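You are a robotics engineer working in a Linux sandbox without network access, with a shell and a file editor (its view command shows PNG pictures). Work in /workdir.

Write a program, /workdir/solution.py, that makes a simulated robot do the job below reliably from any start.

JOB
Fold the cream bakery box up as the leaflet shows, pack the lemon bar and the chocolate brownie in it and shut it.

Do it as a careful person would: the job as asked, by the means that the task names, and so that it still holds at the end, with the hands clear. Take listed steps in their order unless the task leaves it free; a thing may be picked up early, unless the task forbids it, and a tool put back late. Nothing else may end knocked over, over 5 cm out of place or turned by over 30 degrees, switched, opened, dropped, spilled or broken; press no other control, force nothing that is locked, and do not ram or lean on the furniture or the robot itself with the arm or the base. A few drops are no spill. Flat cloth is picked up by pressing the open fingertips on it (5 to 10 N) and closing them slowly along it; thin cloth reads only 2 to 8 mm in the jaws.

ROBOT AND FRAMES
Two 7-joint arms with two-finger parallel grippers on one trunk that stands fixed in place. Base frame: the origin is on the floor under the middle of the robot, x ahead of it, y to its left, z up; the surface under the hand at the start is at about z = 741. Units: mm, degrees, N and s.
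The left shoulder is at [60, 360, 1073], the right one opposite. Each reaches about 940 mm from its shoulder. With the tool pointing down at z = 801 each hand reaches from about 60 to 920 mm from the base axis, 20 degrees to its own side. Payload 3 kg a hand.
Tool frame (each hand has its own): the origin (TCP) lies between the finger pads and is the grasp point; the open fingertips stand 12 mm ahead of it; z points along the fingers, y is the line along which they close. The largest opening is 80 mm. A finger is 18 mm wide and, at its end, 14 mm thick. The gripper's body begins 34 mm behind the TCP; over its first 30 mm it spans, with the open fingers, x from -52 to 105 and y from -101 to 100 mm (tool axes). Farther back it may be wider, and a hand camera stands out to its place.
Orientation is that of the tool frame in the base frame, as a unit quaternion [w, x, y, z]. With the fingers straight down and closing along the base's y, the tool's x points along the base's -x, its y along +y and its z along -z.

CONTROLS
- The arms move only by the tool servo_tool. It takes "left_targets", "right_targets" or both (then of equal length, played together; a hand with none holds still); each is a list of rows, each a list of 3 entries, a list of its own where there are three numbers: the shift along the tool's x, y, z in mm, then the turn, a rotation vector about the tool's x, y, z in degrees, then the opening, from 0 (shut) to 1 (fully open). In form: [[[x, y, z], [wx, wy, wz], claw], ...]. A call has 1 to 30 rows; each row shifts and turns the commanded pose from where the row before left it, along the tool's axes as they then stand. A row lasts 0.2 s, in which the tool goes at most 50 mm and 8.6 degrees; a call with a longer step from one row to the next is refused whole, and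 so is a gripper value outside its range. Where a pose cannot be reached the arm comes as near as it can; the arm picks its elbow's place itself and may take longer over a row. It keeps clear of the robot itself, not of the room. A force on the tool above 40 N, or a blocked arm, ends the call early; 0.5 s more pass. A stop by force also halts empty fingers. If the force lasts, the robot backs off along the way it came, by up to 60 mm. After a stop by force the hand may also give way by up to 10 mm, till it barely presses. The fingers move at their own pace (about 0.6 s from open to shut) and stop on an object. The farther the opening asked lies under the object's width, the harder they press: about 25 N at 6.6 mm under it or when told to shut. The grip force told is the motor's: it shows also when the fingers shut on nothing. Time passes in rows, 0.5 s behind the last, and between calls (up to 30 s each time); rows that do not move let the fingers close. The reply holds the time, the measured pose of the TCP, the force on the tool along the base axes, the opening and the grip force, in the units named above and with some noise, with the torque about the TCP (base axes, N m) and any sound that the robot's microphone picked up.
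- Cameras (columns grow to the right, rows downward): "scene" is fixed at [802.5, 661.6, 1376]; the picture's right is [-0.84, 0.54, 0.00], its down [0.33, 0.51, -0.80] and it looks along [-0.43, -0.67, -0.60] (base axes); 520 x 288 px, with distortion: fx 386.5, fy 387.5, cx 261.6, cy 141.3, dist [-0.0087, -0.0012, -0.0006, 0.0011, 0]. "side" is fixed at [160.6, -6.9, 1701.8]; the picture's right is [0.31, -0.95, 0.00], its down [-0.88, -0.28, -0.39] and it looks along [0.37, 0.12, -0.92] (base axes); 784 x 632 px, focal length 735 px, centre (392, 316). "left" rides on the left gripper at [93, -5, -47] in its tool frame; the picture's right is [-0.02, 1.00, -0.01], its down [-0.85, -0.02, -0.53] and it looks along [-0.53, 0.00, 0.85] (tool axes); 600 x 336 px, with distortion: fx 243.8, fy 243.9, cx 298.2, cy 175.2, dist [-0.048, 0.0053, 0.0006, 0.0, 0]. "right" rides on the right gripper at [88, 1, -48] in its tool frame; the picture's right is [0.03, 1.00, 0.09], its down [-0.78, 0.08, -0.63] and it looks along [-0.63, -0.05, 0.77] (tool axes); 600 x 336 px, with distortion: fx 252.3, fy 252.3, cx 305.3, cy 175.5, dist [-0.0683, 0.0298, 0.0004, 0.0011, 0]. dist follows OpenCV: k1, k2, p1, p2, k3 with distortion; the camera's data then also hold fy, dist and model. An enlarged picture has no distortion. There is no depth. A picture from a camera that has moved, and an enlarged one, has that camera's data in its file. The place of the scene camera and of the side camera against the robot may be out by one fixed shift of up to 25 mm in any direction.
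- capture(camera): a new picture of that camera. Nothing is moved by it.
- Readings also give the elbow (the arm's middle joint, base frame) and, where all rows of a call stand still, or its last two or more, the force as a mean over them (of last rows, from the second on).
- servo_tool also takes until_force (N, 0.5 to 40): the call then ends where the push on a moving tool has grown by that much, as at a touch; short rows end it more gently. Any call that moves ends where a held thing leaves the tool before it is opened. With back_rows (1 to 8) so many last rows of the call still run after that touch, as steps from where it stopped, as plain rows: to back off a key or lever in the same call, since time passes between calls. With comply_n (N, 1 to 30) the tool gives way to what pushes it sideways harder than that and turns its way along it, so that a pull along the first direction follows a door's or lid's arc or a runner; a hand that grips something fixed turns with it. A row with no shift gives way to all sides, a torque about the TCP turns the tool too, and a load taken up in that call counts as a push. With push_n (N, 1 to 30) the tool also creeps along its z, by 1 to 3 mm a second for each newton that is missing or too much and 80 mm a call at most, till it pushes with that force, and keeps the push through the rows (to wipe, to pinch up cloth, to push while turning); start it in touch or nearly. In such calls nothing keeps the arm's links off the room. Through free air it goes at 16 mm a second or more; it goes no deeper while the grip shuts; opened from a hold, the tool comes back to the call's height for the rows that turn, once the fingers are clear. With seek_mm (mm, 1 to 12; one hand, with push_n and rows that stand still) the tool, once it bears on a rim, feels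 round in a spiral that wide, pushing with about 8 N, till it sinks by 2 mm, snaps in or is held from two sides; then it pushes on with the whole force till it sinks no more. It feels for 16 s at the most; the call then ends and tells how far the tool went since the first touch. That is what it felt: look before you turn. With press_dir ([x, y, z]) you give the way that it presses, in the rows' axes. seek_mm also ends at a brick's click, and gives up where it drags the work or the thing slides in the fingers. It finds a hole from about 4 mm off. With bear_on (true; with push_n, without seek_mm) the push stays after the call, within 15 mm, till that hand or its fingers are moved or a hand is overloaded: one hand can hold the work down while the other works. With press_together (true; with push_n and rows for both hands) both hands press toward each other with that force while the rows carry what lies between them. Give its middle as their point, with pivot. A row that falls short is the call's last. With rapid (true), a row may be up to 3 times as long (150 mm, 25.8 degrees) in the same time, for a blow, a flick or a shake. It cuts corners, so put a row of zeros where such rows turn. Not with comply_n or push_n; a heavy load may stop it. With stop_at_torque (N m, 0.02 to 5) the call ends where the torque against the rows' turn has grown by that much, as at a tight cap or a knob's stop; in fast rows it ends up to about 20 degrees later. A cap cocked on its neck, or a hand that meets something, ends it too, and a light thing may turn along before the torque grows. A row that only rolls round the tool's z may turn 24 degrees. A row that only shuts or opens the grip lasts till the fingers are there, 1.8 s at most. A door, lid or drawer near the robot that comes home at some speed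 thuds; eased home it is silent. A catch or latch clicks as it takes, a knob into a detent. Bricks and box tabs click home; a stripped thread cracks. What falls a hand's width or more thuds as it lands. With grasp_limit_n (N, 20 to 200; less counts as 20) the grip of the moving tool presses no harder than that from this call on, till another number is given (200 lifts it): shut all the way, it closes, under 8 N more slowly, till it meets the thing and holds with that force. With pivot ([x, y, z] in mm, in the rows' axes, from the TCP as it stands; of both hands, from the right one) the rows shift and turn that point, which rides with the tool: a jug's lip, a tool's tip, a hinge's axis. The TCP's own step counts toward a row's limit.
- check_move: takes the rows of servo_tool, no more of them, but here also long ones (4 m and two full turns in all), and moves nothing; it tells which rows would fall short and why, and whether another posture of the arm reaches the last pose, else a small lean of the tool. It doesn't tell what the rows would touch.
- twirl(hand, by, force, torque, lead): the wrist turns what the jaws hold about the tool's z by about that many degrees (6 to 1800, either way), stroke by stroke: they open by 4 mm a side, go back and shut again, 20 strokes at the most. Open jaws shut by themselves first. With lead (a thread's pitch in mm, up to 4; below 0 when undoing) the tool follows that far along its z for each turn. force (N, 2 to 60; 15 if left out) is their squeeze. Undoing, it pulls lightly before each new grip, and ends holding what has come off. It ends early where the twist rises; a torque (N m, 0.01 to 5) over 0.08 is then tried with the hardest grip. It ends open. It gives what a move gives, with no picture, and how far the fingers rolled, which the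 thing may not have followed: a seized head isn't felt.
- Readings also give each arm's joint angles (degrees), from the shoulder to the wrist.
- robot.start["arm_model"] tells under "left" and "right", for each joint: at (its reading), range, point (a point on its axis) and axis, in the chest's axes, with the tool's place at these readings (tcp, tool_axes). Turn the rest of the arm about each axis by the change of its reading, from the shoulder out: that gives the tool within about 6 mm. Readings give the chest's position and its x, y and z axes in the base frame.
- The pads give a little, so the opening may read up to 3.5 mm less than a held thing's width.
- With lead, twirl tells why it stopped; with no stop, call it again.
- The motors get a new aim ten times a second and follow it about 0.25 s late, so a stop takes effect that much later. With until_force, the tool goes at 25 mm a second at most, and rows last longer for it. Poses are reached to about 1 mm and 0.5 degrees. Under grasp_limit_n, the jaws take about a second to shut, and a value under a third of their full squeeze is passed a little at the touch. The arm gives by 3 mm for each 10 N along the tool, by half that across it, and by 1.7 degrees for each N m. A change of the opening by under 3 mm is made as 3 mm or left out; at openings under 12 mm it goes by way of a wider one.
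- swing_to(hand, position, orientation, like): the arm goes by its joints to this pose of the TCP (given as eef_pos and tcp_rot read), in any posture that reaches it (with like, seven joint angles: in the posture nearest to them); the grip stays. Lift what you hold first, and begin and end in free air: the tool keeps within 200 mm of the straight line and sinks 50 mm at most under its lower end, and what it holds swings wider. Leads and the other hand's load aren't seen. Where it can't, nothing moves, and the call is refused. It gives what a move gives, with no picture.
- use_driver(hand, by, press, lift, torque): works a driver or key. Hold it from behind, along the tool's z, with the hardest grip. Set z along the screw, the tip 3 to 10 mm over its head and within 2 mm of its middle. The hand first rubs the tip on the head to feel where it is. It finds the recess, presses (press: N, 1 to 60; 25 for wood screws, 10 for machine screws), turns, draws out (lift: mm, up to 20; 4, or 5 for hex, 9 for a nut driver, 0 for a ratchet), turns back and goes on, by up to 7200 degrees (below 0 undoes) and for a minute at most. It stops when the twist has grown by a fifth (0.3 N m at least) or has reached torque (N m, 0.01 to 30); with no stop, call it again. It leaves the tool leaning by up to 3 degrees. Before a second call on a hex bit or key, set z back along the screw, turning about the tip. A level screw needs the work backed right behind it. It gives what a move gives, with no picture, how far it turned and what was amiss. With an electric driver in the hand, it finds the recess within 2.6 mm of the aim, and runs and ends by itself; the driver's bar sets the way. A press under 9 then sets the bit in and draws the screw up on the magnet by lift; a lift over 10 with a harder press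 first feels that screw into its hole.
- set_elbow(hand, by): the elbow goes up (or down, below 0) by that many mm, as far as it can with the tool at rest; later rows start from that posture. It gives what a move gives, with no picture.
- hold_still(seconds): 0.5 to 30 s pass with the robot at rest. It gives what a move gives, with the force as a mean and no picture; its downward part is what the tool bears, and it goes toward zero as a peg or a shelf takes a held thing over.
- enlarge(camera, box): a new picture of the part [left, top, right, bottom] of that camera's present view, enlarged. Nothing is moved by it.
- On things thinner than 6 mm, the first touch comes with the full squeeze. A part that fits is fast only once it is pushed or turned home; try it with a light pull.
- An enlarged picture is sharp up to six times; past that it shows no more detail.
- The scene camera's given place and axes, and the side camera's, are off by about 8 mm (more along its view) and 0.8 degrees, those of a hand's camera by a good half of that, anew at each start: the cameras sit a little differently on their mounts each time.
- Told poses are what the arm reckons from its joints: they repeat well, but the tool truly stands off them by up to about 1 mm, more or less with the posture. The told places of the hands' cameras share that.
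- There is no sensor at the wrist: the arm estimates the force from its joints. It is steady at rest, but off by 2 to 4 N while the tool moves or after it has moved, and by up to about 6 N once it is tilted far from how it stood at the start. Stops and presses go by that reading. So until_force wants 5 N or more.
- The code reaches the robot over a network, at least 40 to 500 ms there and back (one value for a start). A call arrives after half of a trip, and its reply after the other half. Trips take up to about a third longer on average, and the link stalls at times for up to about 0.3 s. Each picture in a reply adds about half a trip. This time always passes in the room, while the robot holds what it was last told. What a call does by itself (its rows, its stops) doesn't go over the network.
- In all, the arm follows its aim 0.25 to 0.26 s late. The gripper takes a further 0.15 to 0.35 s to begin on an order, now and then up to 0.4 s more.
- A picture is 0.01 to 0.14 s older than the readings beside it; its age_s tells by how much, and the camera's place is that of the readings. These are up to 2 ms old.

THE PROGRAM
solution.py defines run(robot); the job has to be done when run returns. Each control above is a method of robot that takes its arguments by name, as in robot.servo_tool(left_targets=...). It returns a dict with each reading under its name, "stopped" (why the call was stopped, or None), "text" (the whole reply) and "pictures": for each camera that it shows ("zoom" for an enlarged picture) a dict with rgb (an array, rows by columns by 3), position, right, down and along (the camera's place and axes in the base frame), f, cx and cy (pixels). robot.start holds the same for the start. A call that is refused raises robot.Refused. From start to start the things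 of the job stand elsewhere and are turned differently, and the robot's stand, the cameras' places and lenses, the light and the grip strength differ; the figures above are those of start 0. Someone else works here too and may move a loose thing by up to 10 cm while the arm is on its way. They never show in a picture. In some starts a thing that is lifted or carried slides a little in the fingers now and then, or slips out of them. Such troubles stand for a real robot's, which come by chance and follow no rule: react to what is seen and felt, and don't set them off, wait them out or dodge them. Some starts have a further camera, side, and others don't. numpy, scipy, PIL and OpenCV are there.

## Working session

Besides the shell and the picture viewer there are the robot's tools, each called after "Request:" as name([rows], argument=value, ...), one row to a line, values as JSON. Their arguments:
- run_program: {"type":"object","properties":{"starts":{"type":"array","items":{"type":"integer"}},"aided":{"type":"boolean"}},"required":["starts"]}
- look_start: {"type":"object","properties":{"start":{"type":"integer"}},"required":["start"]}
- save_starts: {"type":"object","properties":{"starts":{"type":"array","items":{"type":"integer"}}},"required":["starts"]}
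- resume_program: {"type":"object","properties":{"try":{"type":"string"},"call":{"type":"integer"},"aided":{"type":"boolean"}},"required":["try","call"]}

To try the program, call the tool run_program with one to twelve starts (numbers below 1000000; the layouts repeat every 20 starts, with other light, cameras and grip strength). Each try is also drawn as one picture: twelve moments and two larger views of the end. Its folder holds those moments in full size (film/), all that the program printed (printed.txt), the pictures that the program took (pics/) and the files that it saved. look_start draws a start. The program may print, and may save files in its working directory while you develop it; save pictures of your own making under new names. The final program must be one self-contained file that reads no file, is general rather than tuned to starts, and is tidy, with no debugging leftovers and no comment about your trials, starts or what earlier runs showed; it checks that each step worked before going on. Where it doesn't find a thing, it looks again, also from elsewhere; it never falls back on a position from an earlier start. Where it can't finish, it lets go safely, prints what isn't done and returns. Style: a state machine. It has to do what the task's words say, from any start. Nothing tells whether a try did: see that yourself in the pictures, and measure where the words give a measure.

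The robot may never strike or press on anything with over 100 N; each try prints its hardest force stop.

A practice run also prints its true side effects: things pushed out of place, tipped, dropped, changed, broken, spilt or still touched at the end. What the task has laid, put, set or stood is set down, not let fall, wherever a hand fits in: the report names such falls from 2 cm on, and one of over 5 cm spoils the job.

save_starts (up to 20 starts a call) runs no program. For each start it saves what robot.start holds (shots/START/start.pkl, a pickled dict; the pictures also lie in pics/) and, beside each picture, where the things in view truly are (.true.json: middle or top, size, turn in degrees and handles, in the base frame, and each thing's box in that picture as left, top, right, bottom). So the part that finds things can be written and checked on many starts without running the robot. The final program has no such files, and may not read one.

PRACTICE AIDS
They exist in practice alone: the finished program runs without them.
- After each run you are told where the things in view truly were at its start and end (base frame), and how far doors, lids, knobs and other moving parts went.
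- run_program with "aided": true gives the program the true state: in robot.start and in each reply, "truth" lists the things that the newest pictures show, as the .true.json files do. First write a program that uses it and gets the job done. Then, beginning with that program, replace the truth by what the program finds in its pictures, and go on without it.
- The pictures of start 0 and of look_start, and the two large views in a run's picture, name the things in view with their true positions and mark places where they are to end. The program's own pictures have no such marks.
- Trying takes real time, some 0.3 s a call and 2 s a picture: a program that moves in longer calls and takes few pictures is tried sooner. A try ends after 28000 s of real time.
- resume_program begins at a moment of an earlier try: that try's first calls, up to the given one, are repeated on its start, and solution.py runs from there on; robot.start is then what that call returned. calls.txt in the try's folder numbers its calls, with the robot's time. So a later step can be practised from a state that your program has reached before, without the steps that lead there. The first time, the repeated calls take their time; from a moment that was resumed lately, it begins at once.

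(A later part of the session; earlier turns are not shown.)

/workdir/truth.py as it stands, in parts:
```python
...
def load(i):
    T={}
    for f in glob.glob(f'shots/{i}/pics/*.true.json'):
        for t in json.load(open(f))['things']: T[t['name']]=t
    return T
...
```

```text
truly, at the start (base frame, mm): cream bakery box middle [541.0, -128.0, 745.0], turned 159.0 degrees; lemon bar middle [564.0, 139.0, 766.0], turned 173.0 degrees; cream bakery box inside top [540.0, -130.0, 746.0], turned 159.0 degrees; chocolate brownie middle [526.0, 222.0, 766.0], turned 7.0 degrees; cream bakery box back wall middle [506.0, -220.0, 745.0], turned to -0.0 degrees (shut 90.0, open 0.0); cream bakery box lid middle [473.0, -307.0, 745.0], turned to 0.0 degrees (shut 90.0, open 0.0); cream bakery box left lid wing middle [560.0, -343.0, 745.0], turned to 0.0 degrees (shut 90.0, open 0.0); cream bakery box left back ear middle [603.0, -256.0, 745.0], turned to 0.0 degrees (shut 90.0, open 0.0); serving board middle [555.0, 188.0, 748.0], turned -151.0 degrees; cream bakery box right lid wing middle [385.0, -277.0, 745.0], turned to 0.0 degrees (shut 90.0, open 0.0); cream bakery box right back ear middle [410.0, -183.0, 745.0], turned to 0.0 degrees (shut 90.0, open 0.0); cream bakery box lid flap middle [442.0, -390.0, 745.0], turned to 0.0 degrees (shut 90.0, open 0.0); cream bakery box left side middle [637.0, -165.0, 745.0], turned to 0.0 degrees (shut 90.0, open 0.0); cream bakery box right side middle [444.0, -92.0, 745.0], turned to 0.0 degrees (shut 90.0, open 0.0); cream bakery box front wall middle [576.0, -36.0, 745.0], turned to -0.0 degrees (shut 90.0, open 0.0); cream bakery box inner wall middle [593.0, 10.0, 745.0], turned to 0.0 degrees (shut 90.0, open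 0.0)
truly, at the end (base frame, mm): cream bakery box middle [541.0, -128.0, 745.0], turned 159.0 degrees; lemon bar middle [564.0, 139.0, 766.0], turned 173.0 degrees; cream bakery box inside top [540.0, -130.0, 746.0], turned 159.0 degrees; chocolate brownie middle [526.0, 222.0, 766.0], turned 7.0 degrees; cream bakery box lid middle [473.0, -307.0, 745.0], turned to 0.0 degrees (shut 90.0, open 0.0); cream bakery box back wall middle [506.0, -220.0, 745.0], turned to -0.0 degrees (shut 90.0, open 0.0); cream bakery box right lid wing middle [385.0, -277.0, 745.0], turned to 0.0 degrees (shut 90.0, open 0.0); cream bakery box right back ear middle [410.0, -183.0, 745.0], turned to 0.0 degrees (shut 90.0, open 0.0); serving board middle [555.0, 188.0, 748.0], turned -151.0 degrees; cream bakery box lid flap middle [442.0, -390.0, 745.0], turned to 0.0 degrees (shut 90.0, open 0.0); cream bakery box left lid wing middle [560.0, -343.0, 745.0], turned to 0.0 degrees (shut 90.0, open 0.0); cream bakery box left back ear middle [603.0, -256.0, 745.0], turned to 0.0 degrees (shut 90.0, open 0.0); cream bakery box right side middle [444.0, -92.0, 745.0], turned to 0.0 degrees (shut 90.0, open 0.0); cream bakery box right front ear middle [480.0, 2.0, 745.0], turned to -0.0 degrees (shut 90.0, open 0.0); cream bakery box left side middle [637.0, -165.0, 745.0], turned to 0.0 degrees (shut 90.0, open 0.0); cream bakery box inner wall middle [593.0, 10.0, 745.0], turned to 0.0 degrees (shut 90.0, open 0.0)
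truly, parts that move: cream bakery box back wall turns from 90 (shut) to 0 (open) degrees: -0 at the start, -0 to -0 on the way, -0 at the end; cream bakery box lid turns from 90 (shut) to 0 (open) degrees: 0 at the start, 0 to 0 on the way, 0 at the end; cream bakery box left lid wing turns from 90 (shut) to 0 (open) degrees: 0 at the start, 0 to 0 on the way, 0 at the end; cream bakery box left back ear turns from 90 (shut) to 0 (open) degrees: 0 at the start, 0 to 0 on the way, 0 at the end; cream bakery box right lid wing turns from 90 (shut) to 0 (open) degrees: 0 at the start, 0 to 0 on the way, 0 at the end; cream bakery box right back ear turns from 90 (shut) to 0 (open) degrees: 0 at the start, 0 to 0 on the way, 0 at the end; cream bakery box lid flap turns from 90 (shut) to 0 (open) degrees: 0 at the start, 0 to 0 on the way, 0 at the end; cream bakery box left side turns from 90 (shut) to 0 (open) degrees: 0 at the start, 0 to 0 on the way, 0 at the end

start 13: the program ran to its end; ended at 2 s after 3 calls; force stops 0; side effects: none; picture: runs/054_start13/film.png
truly, at the start (base frame, mm): cream bakery box middle [492.0, -90.0, 745.0], turned 164.0 degrees; lemon bar middle [450.0, 245.0, 767.0], turned 77.0 degrees; cream bakery box inside top [492.0, -91.0, 747.0], turned 164.0 degrees; chocolate brownie middle [532.0, 174.0, 767.0], turned 68.0 degrees; serving board middle [486.0, 206.0, 749.0], turned 48.0 degrees; cream bakery box left back ear middle [564.0, -212.0, 745.0], turned to 0.0 degrees (shut 90.0, open 0.0); cream bakery box left lid wing middle [528.0, -302.0, 745.0], turned to 0.0 degrees (shut 90.0, open 0.0); cream bakery box left side middle [591.0, -118.0, 745.0], turned to 0.0 degrees (shut 90.0, open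 0.0); cream bakery box back wall middle [465.0, -184.0, 745.0], turned to -0.0 degrees (shut 90.0, open 0.0); bakery box leaflet middle [787.0, -66.0, 877.0], turned -82.0 degrees; cream bakery box lid middle [439.0, -273.0, 745.0], turned to 0.0 degrees (shut 90.0, open 0.0); cream bakery box inner wall middle [533.0, 52.0, 745.0], turned to 0.0 degrees (shut 90.0, open 0.0); cream bakery box left front ear middle [619.0, -22.0, 745.0], turned to -0.0 degrees (shut 90.0, open 0.0); cream bakery box lid flap middle [415.0, -359.0, 745.0], turned to 0.0 degrees (shut 90.0, open 0.0); cream bakery box right front ear middle [421.0, 35.0, 745.0], turned to -0.0 degrees (shut 90.0, open 0.0); cream bakery box wall top middle [526.0, 29.0, 745.0], turned to -0.0 degrees (shut 90.0, open 0.0)
truly, at the end (base frame, mm): cream bakery box middle [492.0, -90.0, 745.0], turned 164.0 degrees; lemon bar middle [450.0, 245.0, 767.0], turned 77.0 degrees; cream bakery box inside top [492.0, -91.0, 747.0], turned 164.0 degrees; chocolate brownie middle [532.0, 174.0, 767.0], turned 68.0 degrees; serving board middle [486.0, 206.0, 749.0], turned 48.0 degrees; cream bakery box lid middle [439.0, -273.0, 745.0], turned to 0.0 degrees (shut 90.0, open 0.0); cream bakery box back wall middle [465.0, -184.0, 745.0], turned to -0.0 degrees (shut 90.0, open 0.0); cream bakery box left lid wing middle [528.0, -302.0, 745.0], turned to 0.0 degrees (shut 90.0, open 0.0); cream bakery box right lid wing middle [349.0, -250.0, 745.0], turned to 0.0 degrees (shut 90.0, open 0.0); cream bakery box lid flap middle [415.0, -359.0, 745.0], turned to 0.0 degrees (shut 90.0, open 0.0); cream bakery box left back ear middle [564.0, -212.0, 745.0], turned to 0.0 degrees (shut 90.0, open 0.0); cream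 bakery box right back ear middle [366.0, -155.0, 745.0], turned to 0.0 degrees (shut 90.0, open 0.0); cream bakery box right front ear middle [421.0, 35.0, 745.0], turned to -0.0 degrees (shut 90.0, open 0.0); cream bakery box inner wall middle [533.0, 52.0, 745.0], turned to 0.0 degrees (shut 90.0, open 0.0); cream bakery box wall top middle [526.0, 29.0, 745.0], turned to -0.0 degrees (shut 90.0, open 0.0); cream bakery box front wall middle [519.0, 5.0, 745.0], turned to -0.0 degrees (shut 90.0, open 0.0)
truly, parts that move: cream bakery box left back ear turns from 90 (shut) to 0 (open) degrees: 0 at the start, 0 to 0 on the way, 0 at the end; cream bakery box left lid wing turns from 90 (shut) to 0 (open) degrees: 0 at the start, 0 to 0 on the way, 0 at the end; cream bakery box left side turns from 90 (shut) to 0 (open) degrees: 0 at the start, 0 to 0 on the way, 0 at the end; cream bakery box back wall turns from 90 (shut) to 0 (open) degrees: -0 at the start, -0 to -0 on the way, -0 at the end; cream bakery box lid turns from 90 (shut) to 0 (open) degrees: 0 at the start, 0 to 0 on the way, 0 at the end; cream bakery box inner wall turns from 90 (shut) to 0 (open) degrees: 0 at the start, 0 to 0 on the way, 0 at the end; cream bakery box left front ear turns from 90 (shut) to 0 (open) degrees: -0 at the start, -0 to -0 on the way, -0 at the end; cream bakery box lid flap turns from 90 (shut) to 0 (open) degrees: 0 at the start, 0 to 0 on the way, 0 at the end

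start 14: the program ran to its end; ended at 3 s after 3 calls; force stops 0; side effects: none; picture: runs/054_start14/film.png
truly, at the start (base frame, mm): cream bakery box middle [610.0, -189.0, 741.0], turned 127.0 degrees; lemon bar middle [567.0, 184.0, 762.0], turned 26.0 degrees; cream bakery box inside top [609.0, -190.0, 742.0], turned 127.0 degrees; chocolate brownie middle [598.0, 77.0, 762.0], turned 40.0 degrees; cream bakery box back wall middle [532.0, -248.0, 741.0], turned to -0.0 degrees (shut 90.0, open 0.0); cream bakery box left back ear middle [594.0, -330.0, 741.0], turned to 0.0 degrees (shut 90.0, open 0.0); cream bakery box left side middle [672.0, -272.0, 741.0], turned to 0.0 degrees (shut 90.0, open 0.0); cream bakery box lid middle [458.0, -304.0, 741.0], turned to 0.0 degrees (shut 90.0, open 0.0); cream bakery box right back ear middle [471.0, -166.0, 741.0], turned to 0.0 degrees (shut 90.0, open 0.0); cream bakery box left lid wing middle [512.0, -381.0, 741.0], turned to 0.0 degrees (shut 90.0, open 0.0); cream bakery box right side middle [548.0, -107.0, 741.0], turned to 0.0 degrees (shut 90.0, open 0.0); cream bakery box front wall middle [689.0, -130.0, 741.0], turned to -0.0 degrees (shut 90.0, open 0.0); cream bakery box left front ear middle [752.0, -211.0, 741.0], turned to -0.0 degrees (shut 90.0, open 0.0); serving board middle [591.0, 113.0, 744.0], turned 24.0 degrees; cream bakery box wall top middle [709.0, -115.0, 741.0], turned to -0.0 degrees (shut 90.0, open 0.0); cream bakery box right lid wing middle [399.0, -232.0, 741.0], turned to 0.0 degrees (shut 90.0, open 0.0)
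truly, at the end (base frame, mm): cream bakery box middle [610.0, -189.0, 741.0], turned 127.0 degrees; lemon bar middle [567.0, 184.0, 762.0], turned 26.0 degrees; cream bakery box inside top [609.0, -190.0, 742.0], turned 127.0 degrees; chocolate brownie middle [598.0, 77.0, 762.0], turned 40.0 degrees; cream bakery box right lid wing middle [399.0, -232.0, 741.0], turned to 0.0 degrees (shut 90.0, open 0.0); cream bakery box lid middle [458.0, -304.0, 741.0], turned to 0.0 degrees (shut 90.0, open 0.0); cream bakery box back wall middle [532.0, -248.0, 741.0], turned to -0.0 degrees (shut 90.0, open 0.0); cream bakery box right back ear middle [471.0, -166.0, 741.0], turned to 0.0 degrees (shut 90.0, open 0.0); cream bakery box lid flap middle [387.0, -358.0, 741.0], turned to 0.0 degrees (shut 90.0, open 0.0); serving board middle [591.0, 113.0, 744.0], turned 24.0 degrees; cream bakery box left lid wing middle [512.0, -381.0, 741.0], turned to 0.0 degrees (shut 90.0, open 0.0); cream bakery box left back ear middle [594.0, -330.0, 741.0], turned to 0.0 degrees (shut 90.0, open 0.0); cream bakery box right side middle [548.0, -107.0, 741.0], turned to 0.0 degrees (shut 90.0, open 0.0); cream bakery box left side middle [672.0, -272.0, 741.0], turned to 0.0 degrees (shut 90.0, open 0.0)
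truly, parts that move: cream bakery box back wall turns from 90 (shut) to 0 (open) degrees: -0 at the start, -0 to -0 on the way, -0 at the end; cream bakery box left back ear turns from 90 (shut) to 0 (open) degrees: 0 at the start, 0 to 0 on the way, 0 at the end; cream bakery box left side turns from 90 (shut) to 0 (open) degrees: 0 at the start, 0 to 0 on the way, 0 at the end; cream bakery box lid turns from 90 (shut) to 0 (open) degrees: 0 at the start, 0 to 0 on the way, 0 at the end; cream bakery box right back ear turns from 90 (shut) to 0 (open) degrees: 0 at the start, 0 to 0 on the way, 0 at the end; cream bakery box left lid wing turns from 90 (shut) to 0 (open) degrees: 0 at the start, 0 to 0 on the way, 0 at the end; cream bakery box right side turns from 90 (shut) to 0 (open) degrees: 0 at the start, 0 to 0 on the way, 0 at the end; cream bakery box front wall turns from 90 (shut) to 0 (open) degrees: -0 at the start, -0 to -0 on the way, -0 at the end

start 19: the program ran to its end; ended at 3 s after 3 calls; force stops 0; side effects: none; picture: runs/054_start19/film.png
truly, at the start (base frame, mm): cream bakery box middle [440.0, -112.0, 744.0], turned -159.0 degrees; lemon bar middle [461.0, 149.0, 765.0], turned -90.0 degrees; cream bakery box inside top [441.0, -113.0, 745.0], turned -159.0 degrees; chocolate brownie middle [389.0, 257.0, 765.0], turned 35.0 degrees; cream bakery box left lid wing middle [595.0, -261.0, 744.0], turned to 0.0 degrees (shut 90.0, open 0.0); cream bakery box left back ear middle [571.0, -167.0, 744.0], turned to 0.0 degrees (shut 90.0, open 0.0); cream bakery box lid middle [507.0, -291.0, 744.0], turned to 0.0 degrees (shut 90.0, open 0.0); cream bakery box back wall middle [474.0, -204.0, 744.0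], turned to -0.0 degrees (shut 90.0, open 0.0); cream bakery box left side middle [537.0, -76.0, 744.0], turned to 0.0 degrees (shut 90.0, open 0.0); cream bakery box lid flap middle [538.0, -374.0, 744.0], turned to 0.0 degrees (shut 90.0, open 0.0); bakery box leaflet middle [812.0, -7.0, 875.0], turned -72.0 degrees; serving board middle [435.0, 199.0, 747.0], turned 45.0 degrees; cream bakery box right lid wing middle [421.0, -326.0, 744.0], turned to 0.0 degrees (shut 90.0, open 0.0); cream bakery box right back ear middle [378.0, -239.0, 744.0], turned to 0.0 degrees (shut 90.0, open 0.0); cream bakery box left front ear middle [501.0, 18.0, 744.0], turned to -0.0 degrees (shut 90.0, open 0.0); cream bakery box right side middle [343.0, -148.0, 744.0], turned to 0.0 degrees (shut 90.0, open 0.0)
truly, at the end (base frame, mm): cream bakery box middle [440.0, -112.0, 744.0], turned -159.0 degrees; lemon bar middle [461.0, 149.0, 765.0], turned -90.0 degrees; cream bakery box inside top [441.0, -113.0, 745.0], turned -159.0 degrees; chocolate brownie middle [389.0, 257.0, 765.0], turned 35.0 degrees; serving board middle [435.0, 199.0, 747.0], turned 45.0 degrees; cream bakery box back wall middle [474.0, -204.0, 744.0], turned to -0.0 degrees (shut 90.0, open 0.0); cream bakery box lid middle [507.0, -291.0, 744.0], turned to 0.0 degrees (shut 90.0, open 0.0); cream bakery box right back ear middle [378.0, -239.0, 744.0], turned to 0.0 degrees (shut 90.0, open 0.0); cream bakery box right lid wing middle [421.0, -326.0, 744.0], turned to 0.0 degrees (shut 90.0, open 0.0); cream bakery box left lid wing middle [595.0, -261.0, 744.0], turned to 0.0 degrees (shut 90.0, open 0.0); cream bakery box left back ear middle [571.0, -167.0, 744.0], turned to 0.0 degrees (shut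 90.0, open 0.0); cream bakery box right side middle [343.0, -148.0, 744.0], turned to 0.0 degrees (shut 90.0, open 0.0); cream bakery box lid flap middle [538.0, -374.0, 744.0], turned to 0.0 degrees (shut 90.0, open 0.0); cream bakery box inner wall middle [388.0, 26.0, 744.0], turned to 0.0 degrees (shut 90.0, open 0.0); cream bakery box left front ear middle [501.0, 18.0, 744.0], turned to -0.0 degrees (shut 90.0, open 0.0); cream bakery box wall top middle [397.0, 3.0, 744.0], turned to 0.0 degrees (shut 90.0, open 0.0)
truly, parts that move: cream bakery box left lid wing turns from 90 (shut) to 0 (open) degrees: 0 at the start, 0 to 0 on the way, 0 at the end; cream bakery box left back ear turns from 90 (shut) to 0 (open) degrees: 0 at the start, 0 to 0 on the way, 0 at the end; cream bakery box lid turns from 90 (shut) to 0 (open) degrees: 0 at the start, 0 to 0 on the way, 0 at the end; cream bakery box back wall turns from 90 (shut) to 0 (open) degrees: -0 at the start, -0 to -0 on the way, -0 at the end; cream bakery box left side turns from 90 (shut) to 0 (open) degrees: 0 at the start, 0 to 0 on the way, 0 at the end; cream bakery box lid flap turns from 90 (shut) to 0 (open) degrees: 0 at the start, 0 to 0 on the way, 0 at the end; cream bakery box right lid wing turns from 90 (shut) to 0 (open) degrees: 0 at the start, 0 to 0 on the way, 0 at the end; cream bakery box right back ear turns from 90 (shut) to 0 (open) degrees: 0 at the start, 0 to 0 on the way, 0 at the end
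```

```bash
cd /workdir; python - <<'E'
import cv2,glob,numpy as np,pickle
R=[]
for f in sorted(glob.glob('runs/*/views.pkl')):
    V,T=pickle.load(open(f,'rb'));R.append(np.hstack([cv2.resize(c['rgb'][:,:,::-1],(450,252),interpolation=cv2.INTER_AREA) for c in V]))
cv2.imwrite('v/b.png',np.hstack([np.vstack(R[:5]),np.vstack(R[5:])]))
E
```

```text
(no output)
```

View /workdir/v/b.png

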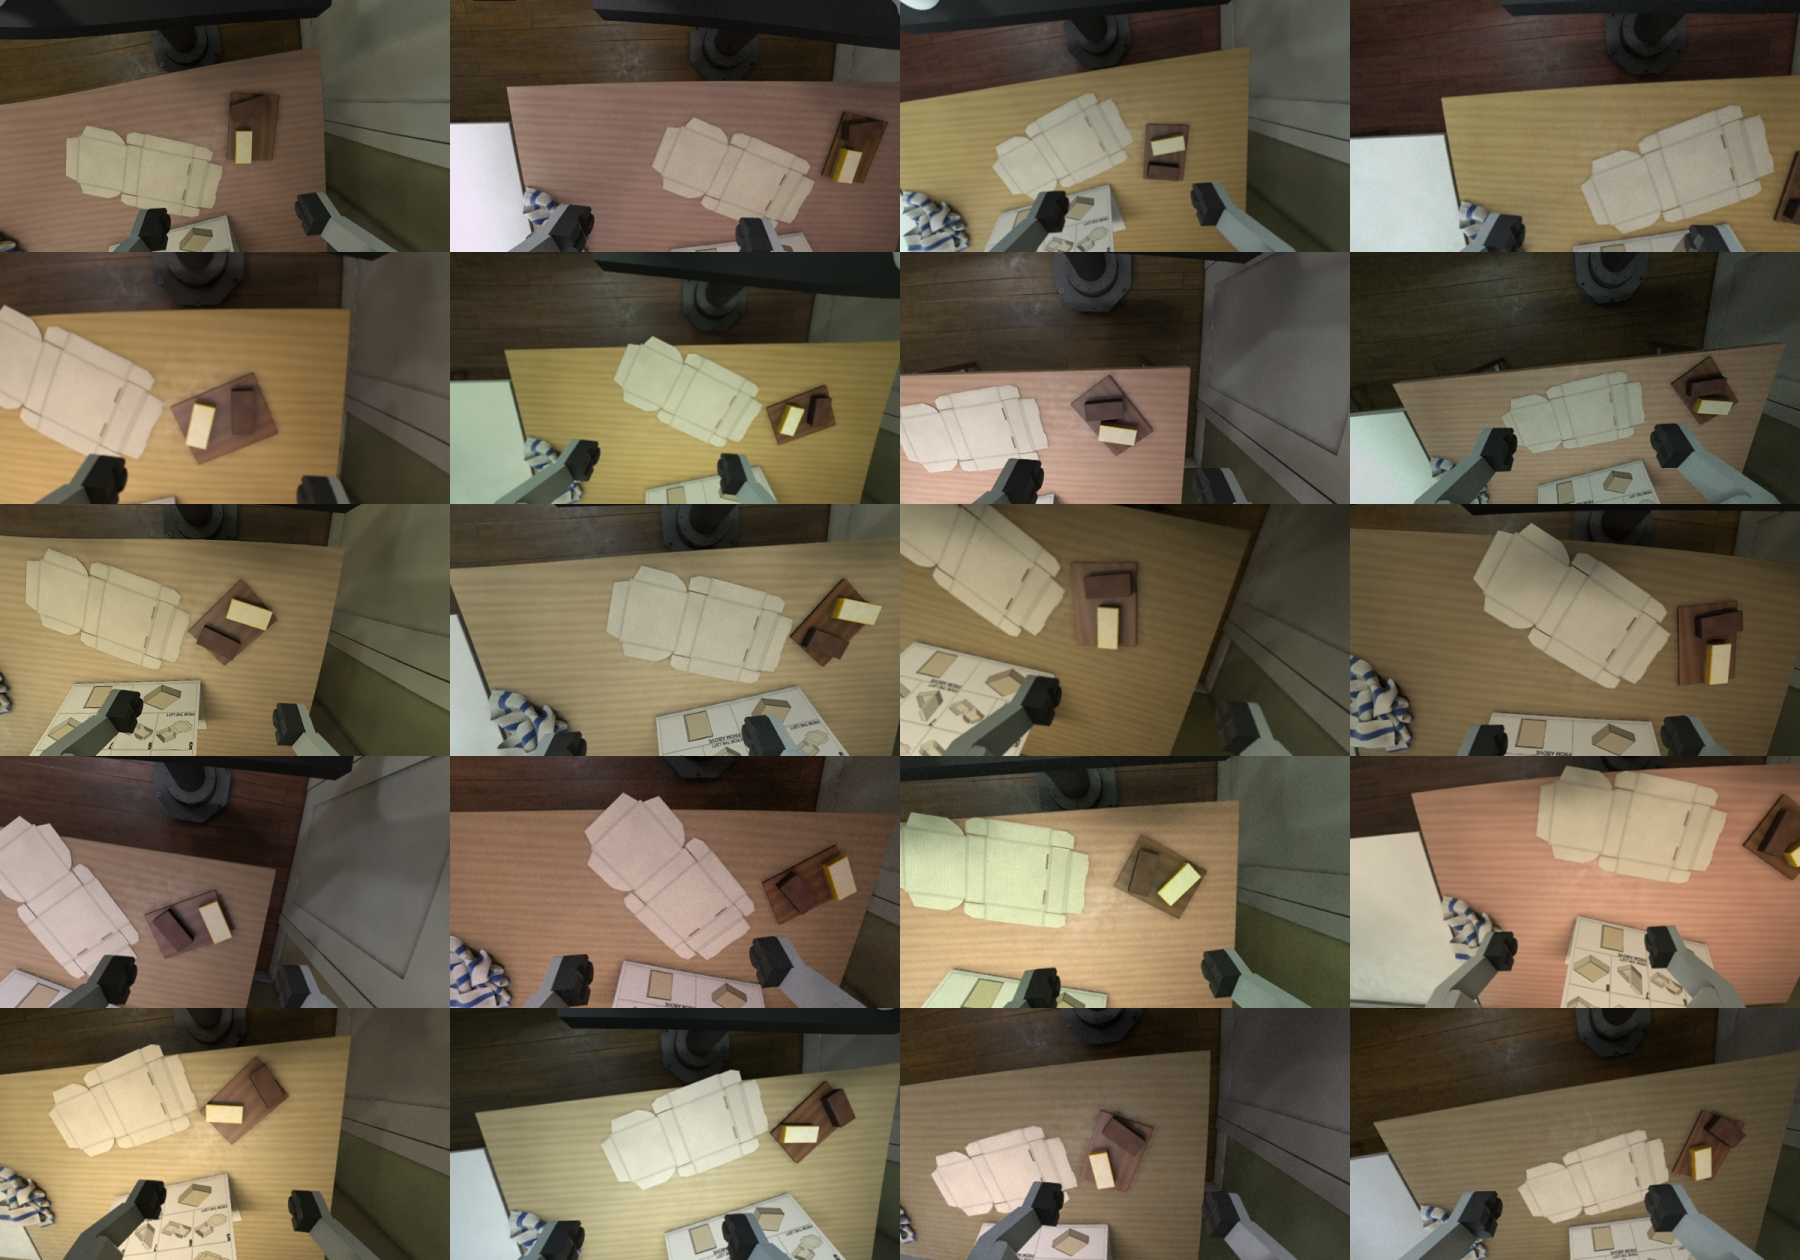

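```bash
cd /workdir && ls && cat lib.py
```

```text
arm.py
cam.py
e1.py
e2.py
e3.py
e4.py
e5.py
e6.py
e7.py
e8.py
e9.py
geo.py
l2.sh
last.sh
lib.py
m1.py
pics
prim.py
prim_ok.py
runs
shots
solution.py
start0
truth.py
v
import numpy as np, pickle, cv2
from scipy.spatial.transform import Rotation as Rot
HANDS=('left','right')
def rot(ax,a): return Rot.from_euler(ax,a,degrees=True).as_matrix()
DOWN=np.diag([-1.,1,-1])
def pose(p,R=np.eye(3)):
    T=np.eye(4);T[:3,:3]=R;T[:3,3]=p;return T
def q2R(q): return Rot.from_quat([q[1],q[2],q[3],q[0]]).as_matrix()
def R2q(R):
    q=Rot.from_matrix(R).as_quat(); return [float(q[3]),float(q[0]),float(q[1]),float(q[2])]
_log=open('log.txt','w')
def log(*a):
    print(*a,file=_log,flush=True)
np.set_printoptions(precision=1,suppress=True,linewidth=200)
SHORT={'left side':'Ls','right side':'Rs','left front ear':'Lfe','right front ear':'Rfe','left back ear':'Lbe','right back ear':'Rbe','front wall':'F','wall top':'T','inner wall':'I','back wall':'B','lid':'lid','lid flap':'flap','left lid wing':'Lw','right lid wing':'Rw'}
def fm(v,n=1): return ','.join(f'{x:.{n}f}' for x in v)
def chain(m,q):
    T=np.eye(4);P=[];A=[]
    for p,a,d in zip(np.array(m['point']),np.array(m['axis']),np.array(q)-m['at']):
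        P.append(T[:3,:3]@p+T[:3,3]);A.append(T[:3,:3]@a)
        R=Rot.from_rotvec(a*d,degrees=True).as_matrix();T=T@pose(p-R@p,R)
    return T@pose(m['tcp'],np.array(m['tool_axes']).T),np.array(P),np.array(A)
def posture(m,sg,T,j3):
    d=T[:2,3]-m['point'][0][:2];b=-sg*np.degrees(np.arctan2(d[1],d[0]))
    yaw=np.degrees(np.arctan2(-T[1,0],-T[0,0]))
    q=np.array([b-j3*0.8,25,j3,125,-j3*0.7,30,(b+sg*yaw+225)%360-225]);free=[0,1,3,4,5,6];lo,hi=np.array(m['range']).T
    for i in range(60):
        X,P,A=chain(m,q)
        e=np.r_[(T-X)[:3,3]/300,Rot.from_matrix(T[:3,:3]@X[:3,:3].T).as_rotvec()]
        if np.abs(e).max()<2e-3: return q
        J=np.r_[np.cross(A,X[:3,3]-P).T/300,A.T][:,free]
        dq=np.degrees(np.linalg.solve(J.T@J+1e-4*np.eye(6),J.T@e));q[free]+=dq/max(1,np.abs(dq).max()/20);q=np.clip(q,lo,hi)
class Bump(SystemExit): pass
class Rig:
    def __init__(s,robot):
        s.robot=robot;s.r=robot.start;s.truth={};s.n=0;s.states=[]
        s.cmd={h:s.meas(h) for h in HANDS}
        s.open={h:min(80,s.r[h+'_grip_width']) for h in HANDS}
        s.B=np.eye(4);s.n=-1
        if s.r['time_s']>0:
            import glob
            for f in sorted(glob.glob('/workdir/runs/*/states.pkl'))[::-1]:
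                ok=[st for st in pickle.load(open(f,'rb')) if abs(st['t']-s.r['time_s'])<3 and all(np.allclose(st['pos'][h],s.r[h+'_eef_pos'],atol=1) for h in HANDS)]
                if ok:
                    st=ok[-1];s.cmd,s.open,s.B,s.n=st['cmd'],st['open'],st['B'],st['n']-1;log('resumed',f);break
        s.note(s.r)
        if s.B[2,3]==0:
            if 'cream bakery box' not in s.truth: s.cap('scene')
            s.B=s.truebox()
    def meas(s,h): return pose(s.r[h+'_eef_pos'],q2R(s.r[h+'_tcp_rot']))
    def note(s,r):
        s.n+=1
        if 'left_eef_pos' in r: s.r=r
        for l in r['text'].split('\n'):
            if any(w in l for w in('sound','click','heard','thud')): log('   ',s.n,l[:200])
        s.now={t['name'].replace('cream bakery box ',''):t for t in r.get('truth',[])}
        s.truth.update(s.now)
        s.states.append(dict(cmd=dict(s.cmd),open=dict(s.open),B=s.B.copy(),t=r.get('time_s',s.r['time_s']),n=s.n,pos={h:s.r[h+'_eef_pos'] for h in HANDS}))
        pickle.dump(s.states,open('states.pkl','wb'))
    def truebox(s):
        b=s.truth['cream bakery box']
        return pose([*b['centre'][:2],b['foot_top_z'][0]],rot('z',b['yaw']+180))
    def ang(s):
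        b=s.now.get('cream bakery box')
        return ' '.join(f"{v}={s.now[k]['now']:.0f}" for k,v in SHORT.items() if k in s.now and abs(s.now[k]['now'])>0.5)+(f" box({b['centre'][0]:.0f},{b['centre'][1]:.0f},{b['centre'][2]:.0f},{(b['yaw']+360)%360-180:.0f},t{b['tilt']})" if b else '')
    def show(s,tag,*hands):
        Bi=np.linalg.inv(s.B);t=''
        for h in hands:
            m=s.meas(h)
            t+=f" {h[0].upper()} p({fm((Bi@m)[:3,3])}) e({fm(Bi[:3,:3]@(m-s.cmd[h])[:3,3])}) F({fm(Bi[:3,:3]@s.r[h+'_force'],0)}) w{s.r[h+'_grip_width']:.0f}"
        log(s.n,tag,t,s.ang(),)
    def cap(s,c):
        r=s.robot.capture(camera=c);s.note(r);return r['pictures'][c]
    def swing(s,h,T,**kw):
        s.cmd[h]=T.copy();s.note(s.robot.swing_to(hand=h,position=[float(x) for x in T[:3,3]],orientation=R2q(T[:3,:3]),**kw))
    def hold(s,t): s.note(s.robot.hold_still(seconds=t))
    def play(s,paths,**kw):
        n=max(len(p) for p in paths.values())
        for k in range(0,n,30):
            args={}
            for h,p in paths.items():
                rows=[]
                for i in range(k,min(n,k+30)):
                    T,o=p[min(i,len(p)-1)]
                    D=np.linalg.inv(s.cmd[h])@T
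                    d=np.round(D[:3,3],1);w=np.round(Rot.from_matrix(D[:3,:3]).as_rotvec(degrees=True),1)
                    rows.append([d.tolist(),w.tolist(),float(np.clip(o/80,0,1))])
                    s.cmd[h]=s.cmd[h]@pose(d,Rot.from_rotvec(w,degrees=True).as_matrix());s.open[h]=o
                args[h+'_targets']=rows
            s.note(s.robot.servo_tool(**args,**kw))
            extra=s.r['text'].split('chest axes')[1].split('\n',1)[1:]
            if extra and not s.r['stopped'] and len(extra[0])>45: log('   text:',extra[0][:400])
            if s.r['stopped']:
                log('   stopped:',s.r['stopped'][:130])
                for h in HANDS: s.cmd[h]=s.meas(h)
                if 'left the tool' in s.r['stopped']:
                    i=k+int(s.r['stopped'].split('row ')[1].split()[0].strip(':'))
                    return s.play({h:p[min(i,len(p)-1):] for h,p in paths.items()},**kw)
                if 'until_force' not in kw: s.show('at stop',*HANDS);raise Bump
                return False
            for h in paths:
                e=np.linalg.inv(s.cmd[h])@s.meas(h)
                if np.linalg.norm(e[:3,3])>14 or Rot.from_matrix(e[:3,:3]).magnitude()>0.09:
                    log('   SHORT',h,e[:3,3],s.r['text'].split('time_s')[0][:400],'|',s.r['text'].split('chest axes')[1][60:]);s.show('short',*HANDS);log(s.r['left_joint angles'],s.r['right_joint angles']);D=np.linalg.inv(e)
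                    log(s.robot.check_move(**{h+'_targets':[[D[:3,3].tolist(),Rot.from_matrix(D[:3,:3]).as_rotvec(degrees=True).tolist(),s.open[h]/80]]})['text'][:400]);raise SystemExit
        return True
    def line(s,A,Bp,o0,o1,step=30,turn=7):
        rv=Rot.from_matrix(A[:3,:3].T@Bp[:3,:3]).as_rotvec()
        n=int(max(1,np.ceil(np.linalg.norm((Bp-A)[:3,3])/step),np.ceil(np.degrees(np.linalg.norm(rv))/turn)))
        return [(pose(A[:3,3]+(Bp-A)[:3,3]*k/n,A[:3,:3]@Rot.from_rotvec(rv*k/n).as_matrix()),o0+(o1-o0)*k/n) for k in range(1,n+1)]
    def path(s,h,Ts,o=None,step=30,turn=7):
        A=s.cmd[h];p=[];o0=s.open[h] if o is None else o
        for T in Ts:
            o1=o0
            if isinstance(T,tuple): T,o1=T
            p+=s.line(A,T,o0,o1,step,turn);A=T;o0=o1
        return p
    def go(s,h,*Ts,o=None,step=30,turn=7,**kw):
        return s.play({h:s.path(h,Ts,o,step,turn)},**kw)
    def grip(s,h,o,**kw): return s.play({h:[(s.cmd[h],o)]*2},**kw)
    def at(s,p,R,tip=(0,0,12)):
        "pose whose tool point `tip` is at p (box frame) with orientation R (box frame)"
        return s.B@pose(np.array(p,float)-R@np.array(tip,float),R)
```

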